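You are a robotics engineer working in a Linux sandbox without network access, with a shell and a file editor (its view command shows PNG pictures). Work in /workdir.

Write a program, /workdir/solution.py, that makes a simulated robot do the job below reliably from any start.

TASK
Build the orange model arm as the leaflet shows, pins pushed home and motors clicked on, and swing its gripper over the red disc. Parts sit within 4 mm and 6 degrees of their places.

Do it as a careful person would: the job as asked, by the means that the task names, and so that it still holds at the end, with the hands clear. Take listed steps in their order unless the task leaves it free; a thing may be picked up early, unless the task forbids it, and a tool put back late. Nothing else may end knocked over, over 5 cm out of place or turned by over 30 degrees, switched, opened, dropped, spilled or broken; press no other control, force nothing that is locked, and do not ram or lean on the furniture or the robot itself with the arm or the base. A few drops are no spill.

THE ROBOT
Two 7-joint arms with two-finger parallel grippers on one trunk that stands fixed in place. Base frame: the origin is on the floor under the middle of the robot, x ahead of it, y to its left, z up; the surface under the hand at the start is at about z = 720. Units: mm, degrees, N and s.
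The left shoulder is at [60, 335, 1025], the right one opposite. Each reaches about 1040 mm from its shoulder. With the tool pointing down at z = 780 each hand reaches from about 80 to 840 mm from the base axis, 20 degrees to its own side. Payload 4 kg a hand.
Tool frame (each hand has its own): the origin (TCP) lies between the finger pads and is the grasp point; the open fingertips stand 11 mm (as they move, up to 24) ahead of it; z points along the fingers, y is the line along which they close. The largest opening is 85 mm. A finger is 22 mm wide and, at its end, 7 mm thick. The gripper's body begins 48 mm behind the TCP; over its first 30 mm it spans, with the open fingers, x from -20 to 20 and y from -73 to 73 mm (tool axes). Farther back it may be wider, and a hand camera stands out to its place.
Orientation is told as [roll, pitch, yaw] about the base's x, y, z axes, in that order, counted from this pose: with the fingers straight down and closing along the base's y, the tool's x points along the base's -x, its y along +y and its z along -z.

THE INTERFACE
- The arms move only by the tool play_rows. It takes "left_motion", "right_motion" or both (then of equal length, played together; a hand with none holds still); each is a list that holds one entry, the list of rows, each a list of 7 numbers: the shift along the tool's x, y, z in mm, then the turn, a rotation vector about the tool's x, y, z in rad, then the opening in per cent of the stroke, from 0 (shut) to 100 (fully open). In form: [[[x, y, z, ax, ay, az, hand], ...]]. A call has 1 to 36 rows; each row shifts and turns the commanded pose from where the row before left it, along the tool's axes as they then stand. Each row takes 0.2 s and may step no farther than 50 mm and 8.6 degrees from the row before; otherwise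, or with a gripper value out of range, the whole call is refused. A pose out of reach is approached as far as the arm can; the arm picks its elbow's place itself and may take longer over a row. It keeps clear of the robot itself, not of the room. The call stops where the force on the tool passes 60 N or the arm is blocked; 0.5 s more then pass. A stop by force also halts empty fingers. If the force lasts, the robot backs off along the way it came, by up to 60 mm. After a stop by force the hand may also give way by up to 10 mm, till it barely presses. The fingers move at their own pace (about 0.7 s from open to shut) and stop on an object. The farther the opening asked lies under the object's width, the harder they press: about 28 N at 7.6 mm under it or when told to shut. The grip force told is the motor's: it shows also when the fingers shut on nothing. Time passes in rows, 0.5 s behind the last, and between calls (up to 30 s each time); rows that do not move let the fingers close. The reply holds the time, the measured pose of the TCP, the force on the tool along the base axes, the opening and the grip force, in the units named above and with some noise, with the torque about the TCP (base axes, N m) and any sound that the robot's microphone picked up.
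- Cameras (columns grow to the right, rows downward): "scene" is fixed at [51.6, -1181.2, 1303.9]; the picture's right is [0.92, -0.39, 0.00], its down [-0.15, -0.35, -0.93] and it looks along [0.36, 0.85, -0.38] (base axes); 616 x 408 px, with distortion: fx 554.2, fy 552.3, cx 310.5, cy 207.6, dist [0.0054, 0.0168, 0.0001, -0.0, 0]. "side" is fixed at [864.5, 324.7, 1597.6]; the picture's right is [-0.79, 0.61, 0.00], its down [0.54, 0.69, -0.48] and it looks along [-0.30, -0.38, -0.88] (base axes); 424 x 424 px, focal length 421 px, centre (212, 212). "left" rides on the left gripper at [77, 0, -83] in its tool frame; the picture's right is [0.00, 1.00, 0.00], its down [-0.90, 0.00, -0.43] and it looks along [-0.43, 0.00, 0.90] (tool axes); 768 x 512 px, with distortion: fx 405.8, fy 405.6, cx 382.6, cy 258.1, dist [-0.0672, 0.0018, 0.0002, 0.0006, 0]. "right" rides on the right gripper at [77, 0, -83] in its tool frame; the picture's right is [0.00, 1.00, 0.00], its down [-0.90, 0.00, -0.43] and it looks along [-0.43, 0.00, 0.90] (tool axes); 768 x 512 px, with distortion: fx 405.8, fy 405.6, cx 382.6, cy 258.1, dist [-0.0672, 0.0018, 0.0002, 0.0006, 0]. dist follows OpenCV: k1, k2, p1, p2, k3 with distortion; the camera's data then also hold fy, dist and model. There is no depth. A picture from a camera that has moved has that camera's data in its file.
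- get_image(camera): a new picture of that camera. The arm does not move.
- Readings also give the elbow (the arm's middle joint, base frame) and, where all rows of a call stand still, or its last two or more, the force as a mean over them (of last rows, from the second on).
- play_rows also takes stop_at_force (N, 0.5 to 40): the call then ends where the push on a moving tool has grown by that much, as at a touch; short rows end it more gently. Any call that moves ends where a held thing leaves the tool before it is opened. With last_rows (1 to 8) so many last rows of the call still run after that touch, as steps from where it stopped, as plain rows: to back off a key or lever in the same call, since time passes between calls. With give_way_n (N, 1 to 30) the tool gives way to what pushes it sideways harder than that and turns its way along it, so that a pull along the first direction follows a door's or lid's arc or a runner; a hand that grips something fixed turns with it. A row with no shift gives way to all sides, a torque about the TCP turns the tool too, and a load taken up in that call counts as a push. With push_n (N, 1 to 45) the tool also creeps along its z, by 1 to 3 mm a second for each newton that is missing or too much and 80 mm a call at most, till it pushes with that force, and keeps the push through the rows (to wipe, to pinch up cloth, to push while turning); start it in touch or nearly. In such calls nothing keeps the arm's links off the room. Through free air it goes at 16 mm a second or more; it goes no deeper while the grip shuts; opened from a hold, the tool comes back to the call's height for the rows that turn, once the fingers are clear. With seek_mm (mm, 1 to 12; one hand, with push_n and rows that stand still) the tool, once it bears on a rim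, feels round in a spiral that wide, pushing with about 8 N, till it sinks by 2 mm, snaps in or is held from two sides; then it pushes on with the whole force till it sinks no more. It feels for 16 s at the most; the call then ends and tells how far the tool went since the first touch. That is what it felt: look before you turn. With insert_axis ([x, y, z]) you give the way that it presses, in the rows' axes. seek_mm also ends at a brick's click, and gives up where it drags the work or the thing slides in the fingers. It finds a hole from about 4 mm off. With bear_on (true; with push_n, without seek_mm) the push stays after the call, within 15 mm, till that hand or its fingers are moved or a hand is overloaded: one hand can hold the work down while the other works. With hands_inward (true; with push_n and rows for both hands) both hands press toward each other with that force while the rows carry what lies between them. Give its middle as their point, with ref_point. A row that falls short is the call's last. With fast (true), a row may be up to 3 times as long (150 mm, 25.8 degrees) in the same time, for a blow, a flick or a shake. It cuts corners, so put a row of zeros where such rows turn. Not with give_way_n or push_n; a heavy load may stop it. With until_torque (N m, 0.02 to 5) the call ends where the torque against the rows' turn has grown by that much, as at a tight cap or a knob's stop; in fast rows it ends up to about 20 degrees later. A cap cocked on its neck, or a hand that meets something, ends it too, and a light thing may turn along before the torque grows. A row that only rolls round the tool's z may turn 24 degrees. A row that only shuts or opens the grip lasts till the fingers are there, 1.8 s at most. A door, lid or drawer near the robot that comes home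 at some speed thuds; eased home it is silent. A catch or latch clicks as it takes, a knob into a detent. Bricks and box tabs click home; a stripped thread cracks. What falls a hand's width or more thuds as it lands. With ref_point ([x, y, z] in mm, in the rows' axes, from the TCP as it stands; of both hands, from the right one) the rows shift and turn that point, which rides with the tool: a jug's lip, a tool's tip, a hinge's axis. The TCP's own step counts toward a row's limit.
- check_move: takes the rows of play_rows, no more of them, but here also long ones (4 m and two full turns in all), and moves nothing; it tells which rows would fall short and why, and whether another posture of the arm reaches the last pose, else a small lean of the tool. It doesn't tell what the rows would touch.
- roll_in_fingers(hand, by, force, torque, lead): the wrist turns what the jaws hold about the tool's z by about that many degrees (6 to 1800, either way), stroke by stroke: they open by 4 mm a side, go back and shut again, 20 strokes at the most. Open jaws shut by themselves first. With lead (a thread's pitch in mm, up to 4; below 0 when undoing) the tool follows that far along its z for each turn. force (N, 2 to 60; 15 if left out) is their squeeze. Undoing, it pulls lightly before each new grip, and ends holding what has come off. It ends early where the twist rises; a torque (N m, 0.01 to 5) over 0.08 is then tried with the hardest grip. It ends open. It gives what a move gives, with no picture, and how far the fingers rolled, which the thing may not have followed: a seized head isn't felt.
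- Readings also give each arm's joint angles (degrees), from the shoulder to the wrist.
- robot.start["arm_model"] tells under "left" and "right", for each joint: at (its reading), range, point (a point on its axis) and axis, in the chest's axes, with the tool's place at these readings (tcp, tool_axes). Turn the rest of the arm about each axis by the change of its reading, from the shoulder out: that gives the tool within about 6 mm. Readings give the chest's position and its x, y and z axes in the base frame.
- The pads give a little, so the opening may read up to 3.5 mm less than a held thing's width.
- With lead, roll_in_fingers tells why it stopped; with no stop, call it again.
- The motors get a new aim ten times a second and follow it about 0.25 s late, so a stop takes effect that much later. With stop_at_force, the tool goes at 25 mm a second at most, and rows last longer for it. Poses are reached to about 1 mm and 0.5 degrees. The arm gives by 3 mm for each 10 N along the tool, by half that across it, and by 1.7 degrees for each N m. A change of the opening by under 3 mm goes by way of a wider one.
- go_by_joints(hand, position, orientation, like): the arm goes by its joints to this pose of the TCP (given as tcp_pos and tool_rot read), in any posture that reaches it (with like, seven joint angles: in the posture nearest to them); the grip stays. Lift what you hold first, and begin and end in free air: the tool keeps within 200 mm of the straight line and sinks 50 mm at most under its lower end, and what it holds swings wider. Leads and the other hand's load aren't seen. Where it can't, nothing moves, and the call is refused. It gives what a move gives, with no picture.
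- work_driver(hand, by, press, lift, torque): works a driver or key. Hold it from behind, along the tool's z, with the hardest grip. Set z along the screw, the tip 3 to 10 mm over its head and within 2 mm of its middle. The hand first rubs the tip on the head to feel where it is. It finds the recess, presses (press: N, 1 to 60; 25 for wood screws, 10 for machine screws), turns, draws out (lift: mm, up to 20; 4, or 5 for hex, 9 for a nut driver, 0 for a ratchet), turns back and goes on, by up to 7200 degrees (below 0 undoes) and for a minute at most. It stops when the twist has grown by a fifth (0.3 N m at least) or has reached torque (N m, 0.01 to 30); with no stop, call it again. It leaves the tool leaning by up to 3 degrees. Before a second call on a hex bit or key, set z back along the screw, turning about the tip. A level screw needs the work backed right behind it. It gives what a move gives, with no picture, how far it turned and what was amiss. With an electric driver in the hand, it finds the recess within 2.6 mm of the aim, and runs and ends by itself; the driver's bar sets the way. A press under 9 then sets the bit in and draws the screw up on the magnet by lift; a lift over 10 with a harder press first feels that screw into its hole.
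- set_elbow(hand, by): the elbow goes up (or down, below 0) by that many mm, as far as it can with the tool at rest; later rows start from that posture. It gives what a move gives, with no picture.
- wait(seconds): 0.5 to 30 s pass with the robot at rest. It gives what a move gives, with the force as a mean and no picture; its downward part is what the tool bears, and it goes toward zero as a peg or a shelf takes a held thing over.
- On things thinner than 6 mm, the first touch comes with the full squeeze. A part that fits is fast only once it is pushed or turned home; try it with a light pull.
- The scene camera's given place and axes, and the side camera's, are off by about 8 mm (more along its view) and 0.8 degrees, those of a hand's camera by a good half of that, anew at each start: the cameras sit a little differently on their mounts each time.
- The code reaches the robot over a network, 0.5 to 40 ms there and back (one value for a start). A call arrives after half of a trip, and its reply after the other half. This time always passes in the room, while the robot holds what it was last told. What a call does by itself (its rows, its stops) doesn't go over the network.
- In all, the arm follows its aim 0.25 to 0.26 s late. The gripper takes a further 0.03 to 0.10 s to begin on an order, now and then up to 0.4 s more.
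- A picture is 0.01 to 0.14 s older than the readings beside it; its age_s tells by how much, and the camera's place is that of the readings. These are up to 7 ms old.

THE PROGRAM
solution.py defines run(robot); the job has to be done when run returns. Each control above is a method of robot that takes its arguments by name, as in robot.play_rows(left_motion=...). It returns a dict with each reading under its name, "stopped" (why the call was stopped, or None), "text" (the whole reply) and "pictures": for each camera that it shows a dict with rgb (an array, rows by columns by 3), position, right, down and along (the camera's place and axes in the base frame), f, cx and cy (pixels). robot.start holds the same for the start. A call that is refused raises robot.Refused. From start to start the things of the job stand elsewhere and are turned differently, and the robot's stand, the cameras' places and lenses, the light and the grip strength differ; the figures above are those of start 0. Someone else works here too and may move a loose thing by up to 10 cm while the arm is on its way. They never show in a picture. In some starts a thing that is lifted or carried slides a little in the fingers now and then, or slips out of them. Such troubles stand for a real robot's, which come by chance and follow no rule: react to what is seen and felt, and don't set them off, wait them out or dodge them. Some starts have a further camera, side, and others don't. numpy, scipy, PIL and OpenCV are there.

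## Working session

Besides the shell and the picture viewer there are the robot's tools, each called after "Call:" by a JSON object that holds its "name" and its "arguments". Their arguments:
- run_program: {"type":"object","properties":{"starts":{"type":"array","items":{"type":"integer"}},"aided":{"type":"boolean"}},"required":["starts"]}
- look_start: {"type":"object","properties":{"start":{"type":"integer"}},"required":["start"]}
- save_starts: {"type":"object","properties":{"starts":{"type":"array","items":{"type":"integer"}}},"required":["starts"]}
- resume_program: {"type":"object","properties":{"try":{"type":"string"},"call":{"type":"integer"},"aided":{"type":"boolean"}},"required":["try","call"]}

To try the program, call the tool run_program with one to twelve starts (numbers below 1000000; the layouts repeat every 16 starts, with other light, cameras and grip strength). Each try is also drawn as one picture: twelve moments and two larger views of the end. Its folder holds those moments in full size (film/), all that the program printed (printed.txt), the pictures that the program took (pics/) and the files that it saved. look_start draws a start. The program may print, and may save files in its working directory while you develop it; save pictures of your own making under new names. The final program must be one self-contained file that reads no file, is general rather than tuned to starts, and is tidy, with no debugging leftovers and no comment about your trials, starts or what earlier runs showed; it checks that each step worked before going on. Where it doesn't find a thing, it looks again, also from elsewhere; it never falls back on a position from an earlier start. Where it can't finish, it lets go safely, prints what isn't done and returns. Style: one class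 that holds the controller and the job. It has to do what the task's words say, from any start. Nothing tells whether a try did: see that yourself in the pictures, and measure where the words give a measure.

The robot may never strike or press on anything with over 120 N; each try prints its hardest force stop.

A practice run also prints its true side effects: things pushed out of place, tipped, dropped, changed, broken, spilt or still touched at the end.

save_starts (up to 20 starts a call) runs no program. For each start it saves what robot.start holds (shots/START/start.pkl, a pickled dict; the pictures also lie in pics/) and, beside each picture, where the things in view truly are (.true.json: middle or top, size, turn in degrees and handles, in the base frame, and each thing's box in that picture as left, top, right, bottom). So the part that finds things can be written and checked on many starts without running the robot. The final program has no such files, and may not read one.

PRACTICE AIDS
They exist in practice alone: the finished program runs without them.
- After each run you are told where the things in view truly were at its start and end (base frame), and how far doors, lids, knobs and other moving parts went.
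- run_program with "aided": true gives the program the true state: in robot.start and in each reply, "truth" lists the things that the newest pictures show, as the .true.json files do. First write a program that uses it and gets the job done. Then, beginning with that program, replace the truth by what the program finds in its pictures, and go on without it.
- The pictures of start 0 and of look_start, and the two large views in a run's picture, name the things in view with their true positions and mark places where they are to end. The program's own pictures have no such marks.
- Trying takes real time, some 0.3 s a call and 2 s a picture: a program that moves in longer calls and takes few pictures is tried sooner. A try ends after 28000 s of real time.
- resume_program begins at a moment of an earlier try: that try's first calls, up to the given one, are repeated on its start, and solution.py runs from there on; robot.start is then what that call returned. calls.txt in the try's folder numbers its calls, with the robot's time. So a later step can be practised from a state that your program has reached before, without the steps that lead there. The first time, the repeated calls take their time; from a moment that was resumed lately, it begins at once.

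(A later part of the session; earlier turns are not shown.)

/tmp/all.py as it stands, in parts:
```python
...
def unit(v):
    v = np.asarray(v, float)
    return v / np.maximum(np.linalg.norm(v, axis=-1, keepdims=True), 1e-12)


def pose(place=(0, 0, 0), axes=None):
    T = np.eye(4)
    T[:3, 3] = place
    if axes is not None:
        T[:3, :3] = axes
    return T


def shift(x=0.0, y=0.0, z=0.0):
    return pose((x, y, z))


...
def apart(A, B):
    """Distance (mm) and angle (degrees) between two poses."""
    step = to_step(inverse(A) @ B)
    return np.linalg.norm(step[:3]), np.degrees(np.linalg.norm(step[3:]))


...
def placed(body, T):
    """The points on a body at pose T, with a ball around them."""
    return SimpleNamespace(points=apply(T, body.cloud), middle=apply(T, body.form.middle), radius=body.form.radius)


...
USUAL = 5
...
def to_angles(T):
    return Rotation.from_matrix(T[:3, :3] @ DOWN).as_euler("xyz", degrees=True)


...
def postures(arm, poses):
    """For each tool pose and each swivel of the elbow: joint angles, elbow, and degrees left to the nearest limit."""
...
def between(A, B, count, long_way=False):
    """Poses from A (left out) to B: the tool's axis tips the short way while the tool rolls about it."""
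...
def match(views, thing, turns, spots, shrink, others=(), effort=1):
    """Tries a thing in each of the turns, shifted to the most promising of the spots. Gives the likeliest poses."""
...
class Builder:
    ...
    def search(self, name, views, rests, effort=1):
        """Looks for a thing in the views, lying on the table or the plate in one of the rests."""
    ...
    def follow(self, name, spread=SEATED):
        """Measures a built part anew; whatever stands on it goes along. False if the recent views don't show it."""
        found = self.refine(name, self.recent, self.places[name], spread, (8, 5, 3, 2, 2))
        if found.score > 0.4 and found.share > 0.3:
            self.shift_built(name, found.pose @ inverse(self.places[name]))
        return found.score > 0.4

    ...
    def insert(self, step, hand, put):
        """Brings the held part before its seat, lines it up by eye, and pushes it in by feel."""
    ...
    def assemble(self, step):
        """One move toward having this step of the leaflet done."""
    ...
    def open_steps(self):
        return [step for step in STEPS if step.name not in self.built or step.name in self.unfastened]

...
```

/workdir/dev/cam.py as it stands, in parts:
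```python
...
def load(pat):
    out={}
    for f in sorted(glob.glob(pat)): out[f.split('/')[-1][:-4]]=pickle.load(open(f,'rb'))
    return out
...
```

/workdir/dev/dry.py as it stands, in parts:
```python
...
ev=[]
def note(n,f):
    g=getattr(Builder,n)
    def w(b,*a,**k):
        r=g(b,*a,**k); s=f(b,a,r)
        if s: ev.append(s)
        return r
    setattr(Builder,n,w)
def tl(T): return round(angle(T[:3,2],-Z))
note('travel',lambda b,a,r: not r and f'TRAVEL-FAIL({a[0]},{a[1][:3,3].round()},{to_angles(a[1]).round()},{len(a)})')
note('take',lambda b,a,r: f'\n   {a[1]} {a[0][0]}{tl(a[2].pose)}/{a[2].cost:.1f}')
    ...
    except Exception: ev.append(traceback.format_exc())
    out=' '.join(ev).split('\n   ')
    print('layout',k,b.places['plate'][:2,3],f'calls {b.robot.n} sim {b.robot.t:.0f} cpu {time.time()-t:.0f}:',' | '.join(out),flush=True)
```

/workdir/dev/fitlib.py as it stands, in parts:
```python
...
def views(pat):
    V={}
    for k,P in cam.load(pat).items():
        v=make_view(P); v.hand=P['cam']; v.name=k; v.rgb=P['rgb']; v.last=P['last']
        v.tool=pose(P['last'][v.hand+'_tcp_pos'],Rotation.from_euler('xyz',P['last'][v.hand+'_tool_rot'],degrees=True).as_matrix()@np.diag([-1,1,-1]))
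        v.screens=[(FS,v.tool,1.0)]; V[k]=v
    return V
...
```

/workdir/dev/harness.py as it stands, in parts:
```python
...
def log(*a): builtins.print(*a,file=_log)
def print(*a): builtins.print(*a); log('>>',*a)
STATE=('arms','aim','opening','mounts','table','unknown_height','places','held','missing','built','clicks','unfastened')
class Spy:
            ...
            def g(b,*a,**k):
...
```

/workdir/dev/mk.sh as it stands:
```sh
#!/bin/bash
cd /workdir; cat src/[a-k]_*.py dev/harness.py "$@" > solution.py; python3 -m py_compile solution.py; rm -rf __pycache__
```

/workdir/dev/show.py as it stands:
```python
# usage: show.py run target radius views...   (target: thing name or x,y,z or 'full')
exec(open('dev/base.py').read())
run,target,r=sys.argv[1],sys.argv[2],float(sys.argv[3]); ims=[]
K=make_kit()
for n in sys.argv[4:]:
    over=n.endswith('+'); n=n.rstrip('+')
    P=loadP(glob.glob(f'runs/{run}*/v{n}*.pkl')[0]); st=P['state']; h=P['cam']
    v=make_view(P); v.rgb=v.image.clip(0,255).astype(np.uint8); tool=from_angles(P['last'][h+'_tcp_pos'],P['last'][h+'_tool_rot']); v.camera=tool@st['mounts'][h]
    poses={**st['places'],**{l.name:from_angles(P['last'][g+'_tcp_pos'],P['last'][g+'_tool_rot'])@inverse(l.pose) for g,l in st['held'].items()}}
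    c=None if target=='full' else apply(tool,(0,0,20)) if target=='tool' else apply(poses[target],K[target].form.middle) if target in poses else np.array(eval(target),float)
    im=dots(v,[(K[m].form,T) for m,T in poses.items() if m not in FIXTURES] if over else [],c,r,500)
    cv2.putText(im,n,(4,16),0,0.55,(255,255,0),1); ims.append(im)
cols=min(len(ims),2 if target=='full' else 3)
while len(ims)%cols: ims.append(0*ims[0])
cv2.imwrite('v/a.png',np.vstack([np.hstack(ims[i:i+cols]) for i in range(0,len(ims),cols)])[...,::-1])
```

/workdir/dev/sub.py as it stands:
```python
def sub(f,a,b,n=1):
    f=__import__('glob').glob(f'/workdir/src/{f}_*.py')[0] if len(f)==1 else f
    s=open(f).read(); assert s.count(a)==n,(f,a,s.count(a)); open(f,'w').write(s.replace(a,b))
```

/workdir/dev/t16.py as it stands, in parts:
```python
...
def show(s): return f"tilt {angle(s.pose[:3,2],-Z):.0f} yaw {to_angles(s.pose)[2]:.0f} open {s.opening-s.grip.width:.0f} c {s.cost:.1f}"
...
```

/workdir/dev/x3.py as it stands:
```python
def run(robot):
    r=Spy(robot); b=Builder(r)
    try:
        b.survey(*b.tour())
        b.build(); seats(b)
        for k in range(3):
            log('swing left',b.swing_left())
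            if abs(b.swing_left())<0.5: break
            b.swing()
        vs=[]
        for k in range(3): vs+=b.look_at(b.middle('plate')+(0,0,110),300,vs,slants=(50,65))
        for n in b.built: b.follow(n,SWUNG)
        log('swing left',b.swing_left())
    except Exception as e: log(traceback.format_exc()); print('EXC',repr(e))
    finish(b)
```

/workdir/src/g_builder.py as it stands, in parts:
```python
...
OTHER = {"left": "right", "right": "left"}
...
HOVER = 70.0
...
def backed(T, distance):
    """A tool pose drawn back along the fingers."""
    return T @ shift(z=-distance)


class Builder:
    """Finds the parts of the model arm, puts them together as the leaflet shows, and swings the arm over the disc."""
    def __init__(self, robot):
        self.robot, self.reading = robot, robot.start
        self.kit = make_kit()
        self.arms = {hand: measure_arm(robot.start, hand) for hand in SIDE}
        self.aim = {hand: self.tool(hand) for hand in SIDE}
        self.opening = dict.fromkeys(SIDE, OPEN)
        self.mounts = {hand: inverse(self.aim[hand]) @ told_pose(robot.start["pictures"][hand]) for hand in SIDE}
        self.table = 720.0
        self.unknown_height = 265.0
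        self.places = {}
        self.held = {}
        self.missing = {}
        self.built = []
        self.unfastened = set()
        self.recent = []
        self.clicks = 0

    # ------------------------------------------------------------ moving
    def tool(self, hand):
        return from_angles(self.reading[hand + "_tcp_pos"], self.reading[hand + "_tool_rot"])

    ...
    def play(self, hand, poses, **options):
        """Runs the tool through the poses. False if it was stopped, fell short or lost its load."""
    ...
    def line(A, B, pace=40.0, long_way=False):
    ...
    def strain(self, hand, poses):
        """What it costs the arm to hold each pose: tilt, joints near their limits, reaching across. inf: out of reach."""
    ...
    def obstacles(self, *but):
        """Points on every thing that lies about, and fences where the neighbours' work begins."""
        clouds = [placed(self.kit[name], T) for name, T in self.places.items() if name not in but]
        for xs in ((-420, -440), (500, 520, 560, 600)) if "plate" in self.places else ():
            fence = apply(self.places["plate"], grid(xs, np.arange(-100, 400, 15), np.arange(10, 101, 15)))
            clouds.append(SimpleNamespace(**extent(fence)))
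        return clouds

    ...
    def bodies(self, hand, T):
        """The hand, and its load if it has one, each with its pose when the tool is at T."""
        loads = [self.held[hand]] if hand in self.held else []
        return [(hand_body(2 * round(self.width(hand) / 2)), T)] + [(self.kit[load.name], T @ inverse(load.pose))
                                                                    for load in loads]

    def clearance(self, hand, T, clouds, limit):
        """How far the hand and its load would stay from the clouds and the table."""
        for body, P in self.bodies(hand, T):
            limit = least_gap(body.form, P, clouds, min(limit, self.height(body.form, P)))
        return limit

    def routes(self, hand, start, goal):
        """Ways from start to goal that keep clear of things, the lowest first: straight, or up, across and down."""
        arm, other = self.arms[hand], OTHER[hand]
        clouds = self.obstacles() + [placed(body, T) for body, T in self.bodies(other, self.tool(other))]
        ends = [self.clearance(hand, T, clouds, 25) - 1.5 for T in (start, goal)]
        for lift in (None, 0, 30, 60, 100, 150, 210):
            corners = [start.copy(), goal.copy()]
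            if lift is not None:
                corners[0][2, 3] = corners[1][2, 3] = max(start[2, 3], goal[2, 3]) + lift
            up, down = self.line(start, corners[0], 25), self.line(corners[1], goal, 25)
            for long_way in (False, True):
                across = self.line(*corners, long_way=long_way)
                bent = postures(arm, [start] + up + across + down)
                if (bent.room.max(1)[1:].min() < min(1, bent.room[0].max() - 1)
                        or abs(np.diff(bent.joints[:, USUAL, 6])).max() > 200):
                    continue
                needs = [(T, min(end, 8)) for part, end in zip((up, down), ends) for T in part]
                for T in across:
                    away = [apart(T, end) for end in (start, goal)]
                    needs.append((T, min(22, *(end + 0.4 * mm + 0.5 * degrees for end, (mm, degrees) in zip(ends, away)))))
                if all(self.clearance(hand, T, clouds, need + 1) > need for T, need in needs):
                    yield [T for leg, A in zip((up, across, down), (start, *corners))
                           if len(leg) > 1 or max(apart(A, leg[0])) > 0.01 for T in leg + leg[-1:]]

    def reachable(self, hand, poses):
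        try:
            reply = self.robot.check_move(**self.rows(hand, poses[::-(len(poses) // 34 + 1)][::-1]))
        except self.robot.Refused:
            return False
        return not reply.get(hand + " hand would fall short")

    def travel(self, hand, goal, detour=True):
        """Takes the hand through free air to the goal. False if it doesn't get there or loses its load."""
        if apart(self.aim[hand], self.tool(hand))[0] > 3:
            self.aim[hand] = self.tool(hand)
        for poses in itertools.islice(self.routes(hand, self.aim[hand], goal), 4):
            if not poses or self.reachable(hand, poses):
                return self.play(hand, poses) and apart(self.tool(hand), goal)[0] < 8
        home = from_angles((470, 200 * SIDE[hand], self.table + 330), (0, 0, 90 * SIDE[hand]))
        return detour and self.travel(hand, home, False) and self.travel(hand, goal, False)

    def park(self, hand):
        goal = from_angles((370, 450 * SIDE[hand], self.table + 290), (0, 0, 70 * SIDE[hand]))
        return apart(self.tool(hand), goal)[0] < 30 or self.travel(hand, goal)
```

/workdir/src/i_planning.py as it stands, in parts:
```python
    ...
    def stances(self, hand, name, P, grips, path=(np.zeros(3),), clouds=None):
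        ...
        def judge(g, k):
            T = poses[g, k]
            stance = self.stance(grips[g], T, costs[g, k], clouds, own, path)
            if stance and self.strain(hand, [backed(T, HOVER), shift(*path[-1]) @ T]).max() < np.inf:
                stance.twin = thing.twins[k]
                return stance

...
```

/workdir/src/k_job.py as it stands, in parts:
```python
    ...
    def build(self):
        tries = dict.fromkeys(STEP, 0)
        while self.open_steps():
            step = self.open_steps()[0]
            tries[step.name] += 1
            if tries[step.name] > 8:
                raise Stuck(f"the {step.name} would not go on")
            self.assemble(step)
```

```bash
cd /workdir && python3 - <<'E'
import sys; sys.path.insert(0,'dev')
from sub import sub
s=open('src/g_builder.py').read()
a=s.index('    def routes(self'); b=s.index('    def reachable(self')
s=s[:a]+'''    def leg_maker(self, hand, start, goal, margin):
        """A function that gives the poses from A to B if the arm reaches them and keeps the margin, or else None."""
        arm, other = self.arms[hand], OTHER[hand]
        clouds = self.obstacles() + [placed(body, T) for body, T in self.bodies(other, self.tool(other))]
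        ends = [(T, min(8, self.clearance(hand, T, clouds, 10) - 1.5)) for T in (start, goal)]
        least = min(1, postures(arm, start).room.max() - 1)

        def clear(T):
            need = min(margin, *(room + margin / 50 * (np.linalg.norm((T - end)[:2, 3]) + apart(T, end)[1])
                                 for end, room in ends))
            return self.clearance(hand, T, clouds, need + 1) > need

        def leg(A, B):
            for long_way in (False, True):
                poses = self.line(A, B, 16 + margin, long_way)
                bent = postures(arm, [A] + poses)
                if bent.room.max(1).min() >= least and abs(np.diff(bent.joints[:, USUAL, 6])).max() < 200:
                    return poses if all(clear(T) for first in (2, 0, 1, 3) for T in poses[::-1][first::4]) else None

        return leg

    def routes(self, hand, start, goal):
        """Ways from start to goal that keep clear of things: straight; up, across and down; or by random detours."""
        def joined(corners):
            legs = []
            for A, B in zip(corners, corners[1:]):
                legs.append(leg(A, B) if max(apart(A, B)) > 0.01 else [])
                if legs[-1] is None:
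                    return []
            return [[T for poses in legs for T in poses + poses[-1:]]]

        leg = self.leg_maker(hand, start, goal, 22)
        yield from joined([start, goal])
        for lift in (0, 30, 60, 100, 150, 210):
            top = max(start[2, 3], goal[2, 3]) + lift
            yield from joined([start, *(shift(z=top - T[2, 3]) @ T for T in (start, goal)), goal])
        random, trees = np.random.default_rng(len(self.shunned)), ([[start]], [[goal]])
        for margin in (22, 14, 9, 9):
            leg = self.leg_maker(hand, start, goal, margin)
            for side in 50 * (0, 1):
                chain, far = trees[side][random.integers(len(trees[side]))], trees[1 - side]
                inward = unit((self.arms[hand].shoulder - chain[-1][:3, 3]) * (1, 1, 0))
                way = random.uniform(30, 130) * (0.4 * inward + 0.4 * Z + random.normal(0, 0.5, 3))
                turned = between(chain[-1], far[0][0], 8, random.random() < 0.2)[random.integers(8)]
                T = pose(chain[-1][:3, 3] + way, (turned if random.random() < 0.4 else chain[-1])[:3, :3])
                if leg(chain[-1], T):
                    trees[side].append(chain + [T])
                    for rest in [far[0], far[-1], min(far, key=lambda each: sum(apart(each[-1], T)))][:len(far)]:
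                        if leg(T, rest[-1]):
                            corners = (chain + [T] + rest[::-1])[::1 - 2 * side]
                            for k in range(len(corners) - 2, 0, -1):
                                if leg(corners[k - 1], corners[k + 1]):
                                    del corners[k]
                            yield from joined(corners)

'''+s[b:]
a=s.index('    def travel(self'); b=s.index('    def park(self')
s=s[:a]+'''    def travel(self, hand, goal):
        """Takes the hand through free air to the goal. False if it doesn't get there or loses its load."""
        if apart(self.aim[hand], self.tool(hand))[0] > 3:
            self.aim[hand] = self.tool(hand)
        for poses in itertools.islice(self.routes(hand, self.aim[hand], goal), 8):
            if not poses or self.reachable(hand, poses):
                return self.play(hand, poses) and apart(self.tool(hand), goal)[0] < 8
        self.shunned.append((hand, goal))
        return False

'''+s[b:]
open('src/g_builder.py','w').write(s)
sub('g','''        self.recent = []
''','''        self.recent = []
        self.shunned = []
''')
sub('i','''            stance = self.stance(grips[g], T, costs[g, k], clouds, own, path)
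            if stance and self.strain(hand, [backed(T, HOVER), shift(*path[-1]) @ T]).max() < np.inf:''','''            ends = [backed(T, HOVER), shift(*path[-1]) @ T]
            if any(each == hand and max(apart(end, bad)) < 25 for each, bad in self.shunned for end in ends):
                return None
            stance = self.stance(grips[g], T, costs[g, k], clouds, own, path)
            if stance and self.strain(hand, ends).max() < np.inf:''')
sub('k','''            self.assemble(step)
''','''            self.assemble(step)
            if step not in self.open_steps():
                self.shunned = []
''')
sub('dev/harness.py',"'clicks','unfastened')","'clicks','unfastened','shunned')")
sub('dev/dry.py',"""note('travel',lambda b,a,r: not r and f'TRAVEL-FAIL({a[0]},{a[1][:3,3].round()},{to_angles(a[1]).round()},{len(a)})')""","""_tr=Builder.travel
def travel(b,h,g):
    t=time.time(); n=b.robot.rows; r=_tr(b,h,g)
    if not r: ev.append(f'FAIL({h[0]},{g[:3,3].round()},{to_angles(g).round()})')
    elif time.time()-t>1.5: ev.append(f'(detour {time.time()-t:.0f}s {b.robot.rows-n}r)')
    return r
Builder.travel=travel""")
sub('dev/dry.py',"""out=' '.join(ev).split('\\n   ')""","""out=[o.strip()[:170] for o in ' '.join(ev).split('\\n   ') if not __import__('re').fullmatch(r'[a-z ]+ [lr](0|15)/[01]\\.\\d -> [lr](0|15)/[012]\\.\\d',o.strip())][:12]""")
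E
(timeout 570 python3 -u dev/dry.py 0 1 2 3 4 5 6 7 > /tmp/d1.txt 2>&1 &  timeout 570 python3 -u dev/dry.py 15 14 13 12 11 10 9 8 > /tmp/d2.txt 2>&1; wait); cat /tmp/d1.txt /tmp/d2.txt
```

```text
layout 0 [575.  10.] calls 251 sim 487 cpu 47:  | lower arm r44/4.9 passTrue -> l0/0.5 | shoulder pin l40/4.4 -> l33/3.7 +shoulder pin r45/2.2 | elbow pin l25/3.7 -> l0/2.2 +elbow pin l30/0.7 | gripper r0/0.8 -> r0/0.1 +forearm r0/1.5 left -0.6
layout 1 [675. -40.] calls 281 sim 540 cpu 57:  | turret l45/5.7 passTrue -> r30/1.4 | lower arm l45/7.5 passTrue -> r15/0.3 | shoulder pin l10/5.6 passTrue -> r21/2.5 +shoulder pin r45/2.2 | forearm r16/0.3 laid | elbow pin r25/4.5 (detour 2s 14r) -> r15/3.2 +elbow pin r30/0.7 | gripper r45/2.6 -> r45/4.5 +forearm r0/1.4 left -0.6
layout 2 [575. -90.] calls 253 sim 467 cpu 55:  | lower arm l1/0.3 passTrue -> r15/0.2 | shoulder pin l5/4.7 passTrue -> r21/2.3 +shoulder pin r45/2.2 | elbow pin r25/4.4 (detour 2s 25r) -> r0/2.1 +elbow pin r15/0.7 | gripper r0/1.0 -> r0/0.0 +forearm r0/1.4 left -0.6
layout 3 [575. 110.] calls 265 sim 532 cpu 46:  | lower arm l1/0.6 passTrue -> r15/0.9 | gripper l0/0.0 laid | shoulder pin l40/4.4 -> l21/3.4 +shoulder pin r45/2.3 | elbow pin l25/3.6 -> l0/1.8 +elbow pin l15/0.7 | gripper l0/0.0 -> l0/0.6 +forearm r15/1.8 left -0.6
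layout 4 [575.  10.] calls 252 sim 491 cpu 44:  | lower arm l1/4.2 passTrue -> r15/0.5 | shoulder pin l40/4.4 -> l33/3.7 +shoulder pin r45/2.2 | elbow pin l25/3.7 -> l0/2.2 +elbow pin l30/0.7 | gripper l15/0.5 (detour 2s 35r) -> l15/2.1 +forearm r0/1.5 left -0.6
layout 5 [625.  10.] calls 251 sim 485 cpu 42:  | lower arm l29/1.6 passTrue -> r15/0.5 | shoulder pin l40/4.4 -> l33/3.7 +shoulder pin r45/2.2 | elbow pin l25/3.7 -> l0/2.2 +elbow pin l30/0.7 | gripper r0/1.2 -> r0/0.1 +forearm r0/1.5 left -0.6
layout 6 [625.  60.] calls 251 sim 483 cpu 45:  | lower arm l1/0.6 passTrue -> r15/0.7 | shoulder pin l40/4.4 -> l21/3.6 +shoulder pin r45/2.2 | elbow pin l25/3.6 -> l0/2.0 +elbow pin l15/0.7 | gripper l15/0.2 -> l15/1.9 +forearm r15/1.6 left -0.6
layout 7 [575.  10.] calls 251 sim 486 cpu 45:  | lower arm l14/0.2 passTrue -> r15/0.5 | shoulder pin l40/4.4 -> l33/3.7 +shoulder pin r45/2.2 | elbow pin l25/3.7 -> l0/2.2 +elbow pin l30/0.7 | gripper l0/0.0 -> l0/1.0 +forearm r0/1.5 left -0.6
layout 15 [575. -40.] calls 245 sim 437 cpu 48:  | lower arm l15/4.5 passTrue -> r15/0.3 | shoulder pin l40/4.4 -> l33/3.7 +shoulder pin r45/2.2 | elbow pin l25/3.8 -> l0/2.4 +elbow pin r30/0.7 | gripper r0/0.3 -> r0/0.0 +forearm r0/1.4 left -0.6
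layout 14 [625.  60.] calls 250 sim 497 cpu 37:  | lower arm l16/0.2 passTrue -> r15/0.7 | shoulder pin l40/4.4 -> l21/3.6 +shoulder pin r45/2.2 | forearm r0/2.7 -> r0/1.6 | elbow pin l25/3.6 -> l0/2.0 +elbow pin l15/0.7 | gripper r15/0.8 -> r15/1.5 +forearm r15/1.6 left -0.6
layout 13 [625.  10.] calls 250 sim 488 cpu 47:  | turret l30/1.4 -> l30/2.5 | lower arm l0/3.1 passTrue -> r15/0.5 | shoulder pin l40/4.4 -> l33/3.7 +shoulder pin r45/2.2 | elbow pin l25/3.7 -> l0/2.2 +elbow pin l30/0.7 | conduit l15/2.2 (detour 3s 40r) -> l15/0.6 | gripper r0/0.4 -> r0/0.1 +forearm r0/1.5 left -0.6
layout 12 [625.  10.] calls 245 sim 441 cpu 45:  | lower arm r31/1.7 passTrue -> l15/0.4 | shoulder pin l40/4.4 -> l33/3.7 +shoulder pin r45/2.2 | elbow pin l25/3.7 -> l0/2.2 +elbow pin l30/0.7 | gripper l30/0.7 -> l30/3.5 +forearm r0/1.5 left -0.6
layout 11 [625.  10.] calls 262 sim 509 cpu 44:  | lower arm l1/1.6 passTrue -> r15/0.5 | shoulder pin l40/4.4 -> l33/3.7 +shoulder pin r45/2.2 | forearm r16/0.3 laid | elbow pin l25/3.7 -> l0/2.2 +elbow pin l30/0.7 | gripper r0/0.7 -> r0/0.1 +forearm r0/1.5 left -0.6
layout 10 [575. -90.] calls 243 sim 446 cpu 57:  | lower arm l1/0.9 passTrue -> r15/0.2 | shoulder pin l40/4.5 -> l33/3.9 +shoulder pin r45/2.2 | elbow pin r25/4.4 (detour 2s 25r) -> r0/2.1 +elbow pin r15/0.7 | gripper r15/0.2 -> r15/1.4 +forearm r0/1.4 left -0.6
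layout 9 [575.  10.] calls 252 sim 497 cpu 48:  | lower arm l1/0.6 passTrue -> r15/0.5 | shoulder pin l40/4.4 -> l33/3.7 +shoulder pin r45/2.2 | elbow pin l25/3.7 -> l0/2.2 +elbow pin l30/0.7 | gripper l0/0.0 -> l0/1.0 +forearm r0/1.5 left -0.6
layout 8 [575. -40.] calls 244 sim 443 cpu 47:  | lower arm l1/0.8 passTrue -> r15/0.3 | shoulder pin l40/4.4 -> l33/3.7 +shoulder pin r45/2.2 | elbow pin l25/3.8 -> l0/2.4 +elbow pin r30/0.7 | gripper r0/0.0 -> r0/0.0 +forearm r0/1.4 left -0.6
```

```bash
cd /workdir && bash dev/mk.sh dev/x3.py
(nohup sh -c 'for i in $(seq 40); do uptime; sleep 60; done' > /tmp/load.txt 2>&1 &)
```

```text
(no output)
```

Call:
{"name": "run_program", "arguments": {"starts": [0,1,3,15]}}

```text
start 0: the program ran to its end; ended at 888 s after 430 calls; force stops 0; side effects: none; picture: runs/013_start0/film.png
truly, at the start (base frame, mm): disc post middle [402.0, -77.0, 754.0], turned -27.0 degrees; disc cradle middle [429.0, -250.0, 730.0], turned 20.0 degrees; model disc middle [586.0, -274.0, 729.0], turned -32.0 degrees; arm pedestal middle [382.0, 0.0, 743.0], turned -17.0 degrees; arm turret middle [437.0, 197.0, 748.0], turned -50.0 degrees; lower arm middle [829.0, 142.0, 734.0], turned 159.0 degrees; joint pin middle [666.0, 215.0, 740.0], turned -90.0 degrees; forearm middle [690.0, -289.0, 742.0], turned -104.0 degrees; joint pin middle [665.0, 145.0, 739.0], turned -90.0 degrees; model gripper middle [711.0, -93.0, 760.0], turned 111.0 degrees; cable conduit middle [476.0, -407.0, 743.0], turned -37.0 degrees; model motor middle [451.0, 17.0, 735.0], turned 142.0 degrees; model motor middle [507.0, -258.0, 735.0], turned -147.0 degrees; green plug middle [550.0, -518.0, 728.0], turned -90.0 degrees; green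 lead middle [443.0, -555.0, 723.0]; model arm leaflet middle [898.0, -174.0, 853.0], turned -90.0 degrees
truly, at the end (base frame, mm): disc post middle [576.0, -135.0, 764.0], turned 29.0 degrees; disc cradle middle [576.0, -134.0, 800.0], turned -71.0 degrees; model disc middle [576.0, -134.0, 813.0], turned 17.0 degrees; arm pedestal middle [576.0, 10.0, 753.0], turned 30.0 degrees; arm turret middle [579.0, 18.0, 782.0], turned -115.0 degrees; lower arm middle [577.0, 14.0, 848.0], turned -115.0 degrees; joint pin middle [566.0, 11.0, 797.0], turned -116.0 degrees; forearm middle [557.0, -30.0, 909.0], turned -115.0 degrees; joint pin middle [665.0, 145.0, 739.0], turned -90.0 degrees; model gripper middle [711.0, -93.0, 760.0], turned 111.0 degrees; cable conduit middle [476.0, -407.0, 743.0], turned -37.0 degrees; model motor middle [589.0, 39.0, 793.0], turned 124.0 degrees; model motor middle [581.0, 22.0, 936.0], turned -38.0 degrees; green plug middle [550.0, -518.0, 728.0], turned -90.0 degrees; green plug middle [550.0, -592.0, 728.0], turned -90.0 degrees; yellow plug middle [550.0, -653.0, 728.0], turned -90.0 degrees
EXC Stuck('the blue motor was not found')
built 9 real 1266 robot 968

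start 1: the program ran to its end; ended at 638 s after 356 calls; force stops 0; side effects: am fore on the floor; picture: runs/013_start1/film.png
truly, at the start (base frame, mm): disc post middle [700.0, -406.0, 754.0], turned 8.0 degrees; disc cradle middle [620.0, -450.0, 730.0], turned 62.0 degrees; model disc middle [740.0, -310.0, 729.0], turned -52.0 degrees; arm pedestal middle [488.0, -2.0, 743.0], turned 36.0 degrees; arm turret middle [799.0, -30.0, 748.0], turned 16.0 degrees; lower arm middle [862.0, 136.0, 734.0], turned 21.0 degrees; joint pin middle [766.0, 165.0, 740.0], turned -90.0 degrees; forearm middle [828.0, -333.0, 742.0], turned -93.0 degrees; joint pin middle [765.0, 95.0, 739.0], turned -90.0 degrees; model gripper middle [742.0, 221.0, 760.0], turned -154.0 degrees; cable conduit middle [527.0, -182.0, 743.0], turned -161.0 degrees; model motor middle [529.0, 129.0, 735.0], turned -153.0 degrees; model motor middle [606.0, 109.0, 735.0], turned -100.0 degrees
truly, at the end (base frame, mm): disc post middle [676.0, -185.0, 764.0], turned 83.0 degrees; disc cradle middle [677.0, -185.0, 800.0], turned -73.0 degrees; model disc middle [677.0, -185.0, 813.0], turned 85.0 degrees; arm pedestal middle [676.0, -40.0, 753.0], turned -6.0 degrees; arm turret middle [680.0, -33.0, 782.0], turned -114.0 degrees; lower arm middle [678.0, -38.0, 848.0], turned -114.0 degrees; joint pin middle [667.0, -40.0, 797.0], turned -120.0 degrees; forearm middle [275.0, -308.0, 48.0], turned 15.0 degrees; joint pin middle [765.0, 95.0, 739.0], turned -90.0 degrees; model gripper middle [742.0, 221.0, 760.0], turned -154.0 degrees; cable conduit middle [527.0, -182.0, 743.0], turned -161.0 degrees; model motor middle [690.0, -11.0, 793.0], turned -177.0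 degrees; model motor middle [606.0, 109.0, 735.0], turned -100.0 degrees; green lead middle [543.0, -605.0, 723.0]; green plug middle [650.0, -568.0, 728.0], turned -90.0 degrees; green plug middle [650.0, -642.0, 728.0], turned -90.0 degrees
EXC Stuck('the forearm was not found')
built 8 real 959 robot 748

start 3: the program ran to its end; ended at 542 s after 350 calls; force stops 0; side effects: none; picture: runs/013_start3/film.png
truly, at the start (base frame, mm): disc post middle [584.0, -266.0, 754.0], turned -67.0 degrees; disc cradle middle [567.0, -177.0, 730.0], turned -33.0 degrees; model disc middle [471.0, -104.0, 729.0], turned -122.0 degrees; arm pedestal middle [392.0, 157.0, 743.0], turned 0.0 degrees; arm turret middle [414.0, 352.0, 748.0], turned -6.0 degrees; lower arm middle [470.0, 75.0, 734.0], turned -177.0 degrees; joint pin middle [665.0, 315.0, 740.0], turned -90.0 degrees; forearm middle [683.0, 60.0, 742.0], turned 98.0 degrees; joint pin middle [665.0, 245.0, 739.0], turned -90.0 degrees; model gripper middle [500.0, 165.0, 760.0], turned -60.0 degrees; cable conduit middle [595.0, -338.0, 743.0], turned -35.0 degrees; model motor middle [481.0, 241.0, 735.0], turned 46.0 degrees; model motor middle [478.0, -180.0, 735.0], turned -168.0 degrees; green plug middle [550.0, -418.0, 728.0], turned -90.0 degrees; green lead middle [443.0, -455.0, 723.0]; green plug middle [550.0, -492.0, 728.0], turned -90.0 degrees
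truly, at the end (base frame, mm): disc post middle [576.0, -35.0, 764.0], turned 31.0 degrees; disc cradle middle [576.0, -35.0, 800.0], turned 62.0 degrees; model disc middle [576.0, -36.0, 813.0], turned -133.0 degrees; arm pedestal middle [576.0, 110.0, 753.0], turned -157.0 degrees; arm turret middle [580.0, 117.0, 782.0], turned -121.0 degrees; lower arm middle [578.0, 114.0, 848.0], turned -121.0 degrees; joint pin middle [552.0, 121.0, 794.0], turned -129.0 degrees; forearm middle [683.0, 60.0, 742.0], turned 98.0 degrees; joint pin middle [665.0, 245.0, 739.0], turned -90.0 degrees; model gripper middle [434.0, 251.0, 760.0], turned -180.0 degrees; cable conduit middle [595.0, -338.0, 743.0], turned -35.0 degrees; model motor middle [592.0, 138.0, 793.0], turned 62.0 degrees; model motor middle [478.0, -180.0, 735.0], turned -168.0 degrees; model arm leaflet middle [848.0, 6.0, 853.0], turned -88.0 degrees
EXC Stuck('the shoulder pin would not go on')
built 8 real 826 robot 701

start 15: the program ran to its end; ended at 343 s after 203 calls; force stops 0; side effects: none; picture: runs/013_start15/film.png
truly, at the start (base frame, mm): disc post middle [502.0, -312.0, 754.0], turned 161.0 degrees; disc cradle middle [633.0, -427.0, 730.0], turned 105.0 degrees; model disc middle [502.0, -383.0, 729.0], turned -110.0 degrees; arm pedestal middle [811.0, 191.0, 743.0], turned -167.0 degrees; arm turret middle [474.0, 138.0, 748.0], turned -73.0 degrees; lower arm middle [572.0, 11.0, 745.0], turned 127.0 degrees; joint pin middle [666.0, 165.0, 740.0], turned -90.0 degrees; forearm middle [705.0, -263.0, 742.0], turned -74.0 degrees; joint pin middle [665.0, 95.0, 739.0], turned -90.0 degrees; model gripper middle [461.0, -61.0, 760.0], turned -89.0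 degrees; cable conduit middle [420.0, -275.0, 743.0], turned 46.0 degrees; model motor middle [688.0, -23.0, 735.0], turned -2.0 degrees; model motor middle [442.0, 246.0, 735.0], turned 56.0 degrees; green plug middle [550.0, -568.0, 728.0], turned -90.0 degrees
truly, at the end (base frame, mm): disc post middle [576.0, -185.0, 764.0], turned -163.0 degrees; disc cradle middle [576.0, -185.0, 800.0], turned -30.0 degrees; model disc middle [502.0, -383.0, 729.0], turned -110.0 degrees; arm pedestal middle [576.0, -40.0, 753.0], turned 102.0 degrees; arm turret middle [579.0, -32.0, 782.0], turned -115.0 degrees; lower arm middle [559.0, -375.0, 734.0], turned 141.0 degrees; joint pin middle [666.0, 165.0, 740.0], turned -90.0 degrees; forearm middle [705.0, -263.0, 742.0], turned -74.0 degrees; joint pin middle [665.0, 95.0, 739.0], turned -90.0 degrees; model gripper middle [461.0, -61.0, 760.0], turned -89.0 degrees; cable conduit middle [420.0, -275.0, 743.0], turned 46.0 degrees; model motor middle [589.0, -11.0, 793.0], turned 11.0 degrees; model motor middle [442.0, 246.0, 735.0], turned 56.0 degrees; green plug middle [550.0, -568.0, 728.0], turned -90.0 degrees; green lead middle [443.0, -605.0, 723.0]; green plug middle [550.0, -642.0, 728.0], turned -90.0 degrees
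EXC Stuck('there is no room to take the disc')
built 5 real 542 robot 399
```

```bash
cd /workdir; cat /tmp/load.txt | awk '{print $1,$(NF-2)}' | tr '\n' ' '; cat > dev/lg.py <<'E'
# usage: lg.py run from [to] [-m]  : compact log between call numbers (-m: also moves)
import sys,glob,re
f=glob.glob(f'/workdir/runs/{sys.argv[1]}/log.txt')[0]; mv='-m' in sys.argv; a=[x for x in sys.argv[2:] if x!='-m']
lo=int(a[0]) if a else 0; hi=int(a[1]) if len(a)>1 else 9999; n=0
for l in open(f):
    m=re.search(r'[#@](\d+)',l) or re.search(r'pic v(\d+)',l)
    if m: n=int(m[1])
    if not lo<=n<=hi: continue
    t=l.strip()
    if t.startswith('#'):
        if not mv and not re.search('heard|stopped|reach|seek|left the|blocked',t): continue
        t=t.replace("{'stop_at_force': ",'{f').replace(', ',',')
    if re.match(r'=(follow|assemble|insert|lose|check_seat|take True)|follow(_load)?\(|pic|plan_passing',t): continue
    t=re.sub(r'\{grip=\{.*?\} pose=',' {',t); t=re.sub(r' twin=<.*?>','',t); t=re.sub(r' +',' ',t).replace('[ ','[')
    print(' '*((len(l)-len(l.lstrip()))//2)+t[:250 if t.startswith('#') else 170])
E
python3 dev/lg.py 013_start0 224 345
```

```text
18:35:31 1.28, 18:36:31 0.47, 18:37:31 0.49, 18:38:31 0.84, 18:39:31 2.13, 18:40:31 1.89, 18:41:31 0.81, 18:42:31 0.46, 18:43:31 0.42, 18:44:31 0.51, 18:45:31 0.41, 18:46:31 0.82, 18:47:31 0.54, 18:48:31 0.40, 18:49:31 0.38, 18:50:31 0.62, 18:51:31 0.67, 18:52:31 0.87, 18:53:32 0.77, 18:54:32 0.60, 18:55:32 0.43, 18:56:32 0.32, 18:57:32 0.33, 18:58:32 0.34, 18:59:32 0.27, 19:00:32 0.10, 19:01:32 0.03,    refine turret 0.83 0.69 <[576.6 10.7 753.7] [0.1 0.2 -116. ]> d [-0.2 0.4 -0. ] [0. 0.1 0.3]
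  check_seat( lower arm ) @227
   refine lower arm 0.78 1.00 <[577.5 12.6 848.3] [-0.2 1.3 -116. ]> d [0.6 0.2 1. ] [-0.3 1.1 0. ]
assemble( shoulder pin ) @227
 plan( shoulder pin <[554. 17. 796.6] [-89.9 0.2 -116. ]> ) = {hand=left pick= {<[640. 215.3 749.1] [-178.5 -38.6 -3.7]> opening=35 cost=4.26} cost=8.46} cpu 15.1
 take( left shoulder pin {<[640. 215.3 749.1] [-178.5 -38.6 -3.7]> opening=35 cost=4.26} ) @227
  refine shoulder pin 0.80 1.00 <[658.6 215. 736.3] [-66.4 1.2 -90.2]> d [-0.3 -0.1 -0.3] [-0.1 -2.3 1. ]
 insert( shoulder pin left {<[547.3 31. 813.3] [149.3 -13.1 -18.4]> opening=42 cost=3.70} ) @238
   refine shoulder pin 0.69 0.92 <[506. 41.2 793.4] [87.2 -60.1 67.5]> d [-0.5 0.1 0.1] [0.3 1.7 -0.3]
   refine shoulder pin 0.70 0.92 <[504.7 40.9 791.8] [84.6 -60.1 70.5]> d [4.5 0.1 1.5] [0.3 3.2 -0.2]
   refine shoulder pin 0.41 0.98 <[489.1 37.7 772.7] [145.8 -31.8 -6.2]> d [-0.2 -0.8 -1.3] [0.9 0.8 0.5]
   refine shoulder pin 0.42 1.00 <[486.7 37.1 769.4] [83.5 -61.5 71.9]> d [0.5 -1.1 -2.3] [0.4 -2.3 1.2]
   refine shoulder pin 0.52 0.92 <[509.2 43. 798.2] [138. -43.2 6. ]> d [-1.4 -0.2 1.2] [0.5 -2.3 -0. ]
   refine turret 0.87 0.92 <[576.5 10.4 754.2] [0.1 0. -115.9]> d [0.3 0. 0.5] [-0. -0.2 0. ]
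   refine turret 0.85 0.65 <[576.4 10.2 754.1] [0. 0. -115.4]> d [0.2 -0. -0.1] [-0.1 -0. 0.5]
  check_seat( shoulder pin ) @251
   refine shoulder pin 0.52 0.68 <[554.2 16.5 796.3] [-88.9 0. -116.5]> d [-0.2 0.7 0.3] [1.1 1.1 -0. ]
   refine shoulder pin 0.24 0.76 <[549.4 19.1 796.5] [-89.6 -0. -116.3]> d [-0.5 0.6 0.8] [0.4 0.9 -0. ]
   refine shoulder pin 0.09 0.81 <[543.4 22. 796.8] [-89.8 -0. -116.2]> d [-0.5 0.3 0.2] [0.2 0.7 -0. ]
   refine shoulder pin 0.09 0.89 <[537.6 24.6 796.9] [-90. 0. -116.]> d [-0.4 0.2 -0.2] [-0. 0.5 0. ]
   refine shoulder pin 0.06 0.93 <[532.4 27.2 796.8] [-89.9 0. -115.9]> d [-0.5 0.3 0. ] [0.1 0.5 0. ]
assemble( shoulder pin ) @251
 squeeze( shoulder pin ) @251
  approach( shoulder pin [{pose=<[0. 13.7 7.6] [90. 0. 0.]> width=66 cost=0} {pose=<[0. 17.7 7.6] [90. 0. 0.]> width=66 cost=0.50} {pose=<[0. 13.7 7.6] [-90. 0. 180.]> widt
    refine turret 0.88 1.07 <[576.1 10.2 754.1] [-0.1 -0.3 -115.8]> d [0.1 -0.2 0. ] [-0.1 -0.3 -0.3]
  =approach [right {<[561.7 -1.1 809.5] [-180. 45. -115.4]> opening=85.00 cost=2.15}] cpu 1.7
   refine pedestal 0.76 0.49 <[576.1 11.2 729.7] [-0.3 0.1 -90.4]> d [-0.9 0. 0.2] [0.1 -0.3 0.2]
   refine turret 0.86 0.91 <[575.8 11.1 753.9] [-0.1 -0.4 -115.7]> d [0.3 -0.2 -0.5] [-0.2 0.2 -0.2]
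   refine shoulder pin 0.74 0.62 <[559.3 14. 796.4] [-89.6 -0.4 -114.7]> d [0.8 0.5 -0.2] [0.5 -1. -0. ]
 =squeeze None cpu 2.0
assemble( forearm ) @265
 plan( forearm <[580.5 19.4 886.2] [-0.4 0.8 -115.7]> ) = {hand=right pick= {<[703.5 -233.5 750. ] [180. -0. 76.4]> opening=52 cost=0.00} cost=1.52} cpu 0.4
 take( right forearm {<[703.5 -233.5 750. ] [180. -0. 76.4]> opening=52 cost=0.00} ) @265
  refine forearm 0.83 1.00 <[703.7 -233.6 720. ] [0. 0. -103.6]> d [0.1 0.3 0. ] [-0. 0. 0.]
 insert( forearm right {<[580.5 19. 916.2] [-179.6 -0.8 64.3]> opening=52 cost=1.52} ) @274
   refine forearm 0.71 0.61 <[581.7 17.8 943.8] [-0.5 -0.9 -115.6]> d [0.3 0.1 0.1] [0.1 -1.7 -0. ]
   refine lower arm 0.85 0.86 <[576.5 12.9 847.6] [-0.8 1.3 -113.2]> d [1.1 -0.4 -0.9] [-0.4 0.6 2.5]
  #283 463s/4.9 r 8 {f6} [579.5,17.0,916.1] [-0.7,2.8,-113.4] F [0.3,-0.5,1.4] w 32.1 28.2 stopped in row 8 (right hand): the force on the tool changed by as much as was asked; the commanded pose now lies on the row's line,as far along as the tool got
   refine lower arm 0.00 0.00 <[576.5 12.9 847.6] [-0.8 1.3 -113.2]> d [0. 0. 0.] [-0. 0. -0.]
  check_seat( forearm ) @287
   refine forearm 0.84 0.98 <[579.3 18. 881.8] [-0. -1.2 -114.4]> d [0.4 0. -3.5] [0.8 -2.5 -1.2]
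assemble( blue motor ) @287
 plan( blue motor <[579.6 18.7 917.8] [-0. -1.2 -114.4]> ) = {hand=right pick= {<[507.1 -257.7 753. ] [180. -0. -179.8]> opening=44 cost=0.00} cost=1.67} cpu 2.5
 take( right blue motor {<[507.1 -257.7 753. ] [180. -0. -179.8]> opening=44 cost=0.00} ) @287
  refine blue motor 0.86 1.00 <[507.2 -257.2 720. ] [0. 0. 1.9]> d [0. 0.4 0. ] [-0. -0. 1.7]
 insert( blue motor right {<[580. 19.3 950.8] [179.1 -0.8 -69.4]> opening=44 cost=1.01} ) @298
   refine blue motor 0.77 0.96 <[580.2 19.8 957.2] [1. -1. 110.5]> d [0.9 0.2 -0.2] [0.2 -1.6 0. ]
   refine forearm 0.64 1.09 <[579. 21. 883.] [-1.9 -0.7 -114.4]> d [-2.6 -1.5 1.3] [-1.9 0.5 -0. ]
  #308 501s/3.1 r 4 {f6} [581.6,21.2,954.2] [1.6,0.9,110.6] F [0.2,-1.0,3.1] w 23.8 28.2 heard: snap
   refine forearm 0.10 0.67 <[584.9 39.1 880. ] [-2. -0.6 -114.8]> d [-19.4 -2.2 -2.8] [-0.1 0.1 -0.3]
  check_seat( blue motor ) @312
   refine blue motor 0.11 1.00 <[577.6 22.5 918.4] [-2.9 -0.6 -114.3]> d [-0.4 -3.2 -1.1] [-1. 0.1 0.1]
   refine blue motor 0.09 1.00 <[580.2 22.3 924.1] [-1.5 -0.6 -114.5]> d [-1.2 -0.9 -1.3] [0.3 0. -0.1]
   refine blue motor 0.08 1.00 <[580.2 22.2 929.9] [-2.3 -0.3 -114.4]> d [-1. -1. -1.6] [-0.4 0.4 0.1]
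   lose( blue motor ) @312
assemble( blue motor ) @312
 find( blue motor ) @312
  look_at( [580.9 21.2 720. ] 380 [] ) @312
  =look_at [v318l] cpu 1.8
  recognise( blue motor [v318l] ) = {pose=<[623.6 57. 743.8] [52.7 89.7 -127. ]> score=0.45 share=0.98} cpu 4.2
  look_at( [608.6 56.9 743.9] 270 [v318l] ) @318
  =look_at [v321l] cpu 0.6
  recognise( blue motor [v318l v321l] ) = {pose=<[624. -507.6 720. ] [-0. -0. -0.2]> score=0.47 share=1.00} cpu 4.8
  look_at( [580.9 21.2 720. ] 380 [v318l v321l] ) @321
  =look_at [v327r] cpu 2.0
  recognise( blue motor [v321l v327r] ) = {pose=<[624. -507.6 720. ] [-0. -0. -0.2]> score=0.47 share=1.00} cpu 3.6
  look_at( [624. -507.6 735. ] 270 [v321l v327r] ) @327
  =look_at [v330r] cpu 0.7
  recognise( blue motor [v321l v327r v330r] ) = {pose=<[617. -501.8 722.1] [0.3 5.3 -4.6]> score=0.35 share=1.41} cpu 5.6
  look_at( [466.1 -59.8 720. ] 380 [v318l v321l v327r v330r] ) @330
  =look_at [v334r] cpu 1.2
  recognise( blue motor [v330r v334r] ) = {pose=<[655.9 -528.7 731.9] [-178.1 90. 91.6]> score=0.44 share=1.00} cpu 4.1
  look_at( [655.8 -543.8 731.9] 270 [v330r v334r] ) @334
  =look_at [v337r] cpu 0.8
  recognise( blue motor [v330r v334r v337r] ) = {pose=<[655.1 -530.1 753. ] [172.9 88. 82.5]> score=0.34 share=1.41} cpu 6.7
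  look_at( [706.1 -59.8 720. ] 380 [v327r v330r v334r v337r] ) @337
  =look_at [v342l] cpu 1.2
  recognise( blue motor [v337r v342l] ) = {pose=<[532.7 64.8 741.9] [-3.8 90. -94.3]> score=0.40 share=1.00} cpu 5.1
  look_at( [532.5 49.7 741.9] 270 [v337r v342l] ) @342
```

```bash
cd /workdir && python3 dev/lg.py 013_start0 275 312 -m | grep '#' | cut -c1-140; python3 dev/show.py 013_start0 full 0 277 287 301 312+
```

```text
  #276 456s/5.1 r 16 [581.9,17.6,973.7] [-0.6,0.8,-115.6] F [-0.7,0.9,-2.9] w 32.1 27.8
  #278 458s/2.3 r 3 {f6} [578.8,16.6,950.1] [-0.8,3.0,-113.4] F [1.2,-0.5,-0.3] w 32.1 28.3
  #279 458s/1.1 r 1 {f6} [579.4,15.4,946.3] [-0.8,3.1,-113.4] F [0.0,-0.9,-1.7] w 32.1 28.3
  #280 459s/1.2 r 1 {f6} [578.7,16.9,943.0] [-0.8,3.0,-112.9] F [1.2,0.3,-1.4] w 32.1 28.0
  #281 460s/0.9 r 1 {f6} [579.8,16.5,943.7] [-0.8,3.0,-112.9] F [1.1,-0.7,-2.1] w 32.1 27.8
  #282 461s/1.0 r 1 {f6} [579.7,16.1,942.7] [-0.8,3.0,-113.4] F [-0.5,-0.2,-1.4] w 32.1 28.0
  #283 463s/4.9 r 8 {f6} [579.5,17.0,916.1] [-0.7,2.8,-113.4] F [0.3,-0.5,1.4] w 32.1 28.2 stopped in row 8 (right hand): the force on the t
  #284 464s/2.9 r 2 [579.5,17.0,916.1] [-0.7,2.8,-113.4] F [0.16,-0.01,0.27] w 51.5 0.2
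  #285 466s/1.1 r 3 [579.4,16.2,941.4] [-0.7,2.8,-113.4] F [0.2,-0.1,-0.5] w 51.5 0.1
  #286 467s/1.1 r 3 [578.8,12.7,986.7] [-1.1,3.0,-113.5] F [-0.3,-0.1,-0.4] w 51.5 0.0
  #288 470s/2.8 r 2 [578.7,12.7,986.3] [-1.1,2.9,-113.5] F [0.37,0.09,-0.11] w 43.7 0.0
  #290 476s/4.1 r 24 [506.0,-258.0,823.1] [0.2,0.2,0.2] F [0.0,0.7,0.4] w 43.7 0.0
  #292 479s/2.5 r 5 {f6} [507.3,-256.5,774.6] [0.0,-0.1,1.7] F [0.1,-0.4,0.2] w 43.7 0.1
  #293 480s/1.6 r 2 {f6} [507.7,-257.0,758.2] [-0.1,0.0,2.1] F [0.3,0.0,1.4] w 43.7 0.0
  #294 481s/0.9 r 1 {f6} [507.6,-257.9,753.1] [0.0,0.0,1.6] F [0.6,-0.9,0.5] w 43.7 0.1
  #295 482s/0.8 r 1 {f6} [506.6,-257.4,753.1] [-0.1,0.0,2.1] F [0.9,-1.1,0.0] w 43.7 0.0
  #296 482s/0.9 r 1 {f6} [506.7,-257.4,753.2] [-0.1,0.0,2.1] F [-0.5,0.3,-0.7] w 43.7 0.0
  #297 484s/1.9 r 2 [506.6,-257.4,753.1] [0.0,0.0,1.8] F [-0.04,0.02,-0.02] w 23.8 27.8
  #298 485s/1.9 r 3 [507.6,-257.6,778.9] [0.0,0.0,1.7] F [0.1,0.7,0.0] w 23.8 27.8
  #300 493s/13.4 r 36 [566.7,-35.3,989.9] [0.8,-0.4,159.5] F [1.4,-0.2,-1.2] w 23.8 27.7
  #301 495s/3.6 r 8 [581.0,19.5,990.4] [0.8,0.6,110.5] F [-0.5,0.0,-0.7] w 23.8 28.0
  #303 497s/2.8 r 2 {f6} [582.5,19.8,970.6] [1.5,0.6,110.6] F [-0.1,0.0,-0.7] w 23.8 28.3
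  #304 498s/1.2 r 1 {f6} [582.2,21.7,967.8] [1.9,1.0,110.6] F [-0.8,0.7,0.7] w 23.8 27.7
  #305 498s/1.2 r 1 {f6} [582.1,21.4,964.0] [1.5,0.6,110.5] F [0.0,0.0,-0.6] w 23.8 27.8
  #306 499s/1.3 r 1 {f6} [581.5,20.0,962.4] [1.5,0.6,110.5] F [-0.3,-0.3,-0.7] w 23.8 27.5
  #307 500s/1.1 r 1 {f6} [582.1,21.4,964.0] [1.9,1.0,110.6] F [0.4,-0.5,-0.1] w 23.8 27.5
  #308 501s/3.1 r 4 {f6} [581.6,21.2,954.2] [1.6,0.9,110.6] F [0.2,-1.0,3.1] w 23.8 28.2 heard: snap
  #309 502s/2.1 r 2 [581.1,20.4,952.2] [1.6,0.9,110.6] F [-0.03,-0.08,0.75] w 44.3 0.0
  #310 503s/1.1 r 3 [581.5,21.3,976.3] [1.6,0.9,110.5] F [-0.6,0.1,-0.1] w 44.3 0.1
  #311 505s/1.5 r 3 [581.9,23.1,1022.5] [1.6,0.9,110.5] F [0.9,1.1,-1.0] w 44.3 0.1Traceback (most recent call last):
  File "/workdir/dev/show.py", line 7, in <module>
    P=loadP(glob.glob(f'runs/{run}*/v{n}*.pkl')[0]); st=P['state']; h=P['cam']
            ~~~~~~~~~~~~~~~~~~~~~~~~~~~~~~~~~~~^^^
IndexError: list index out of range
```

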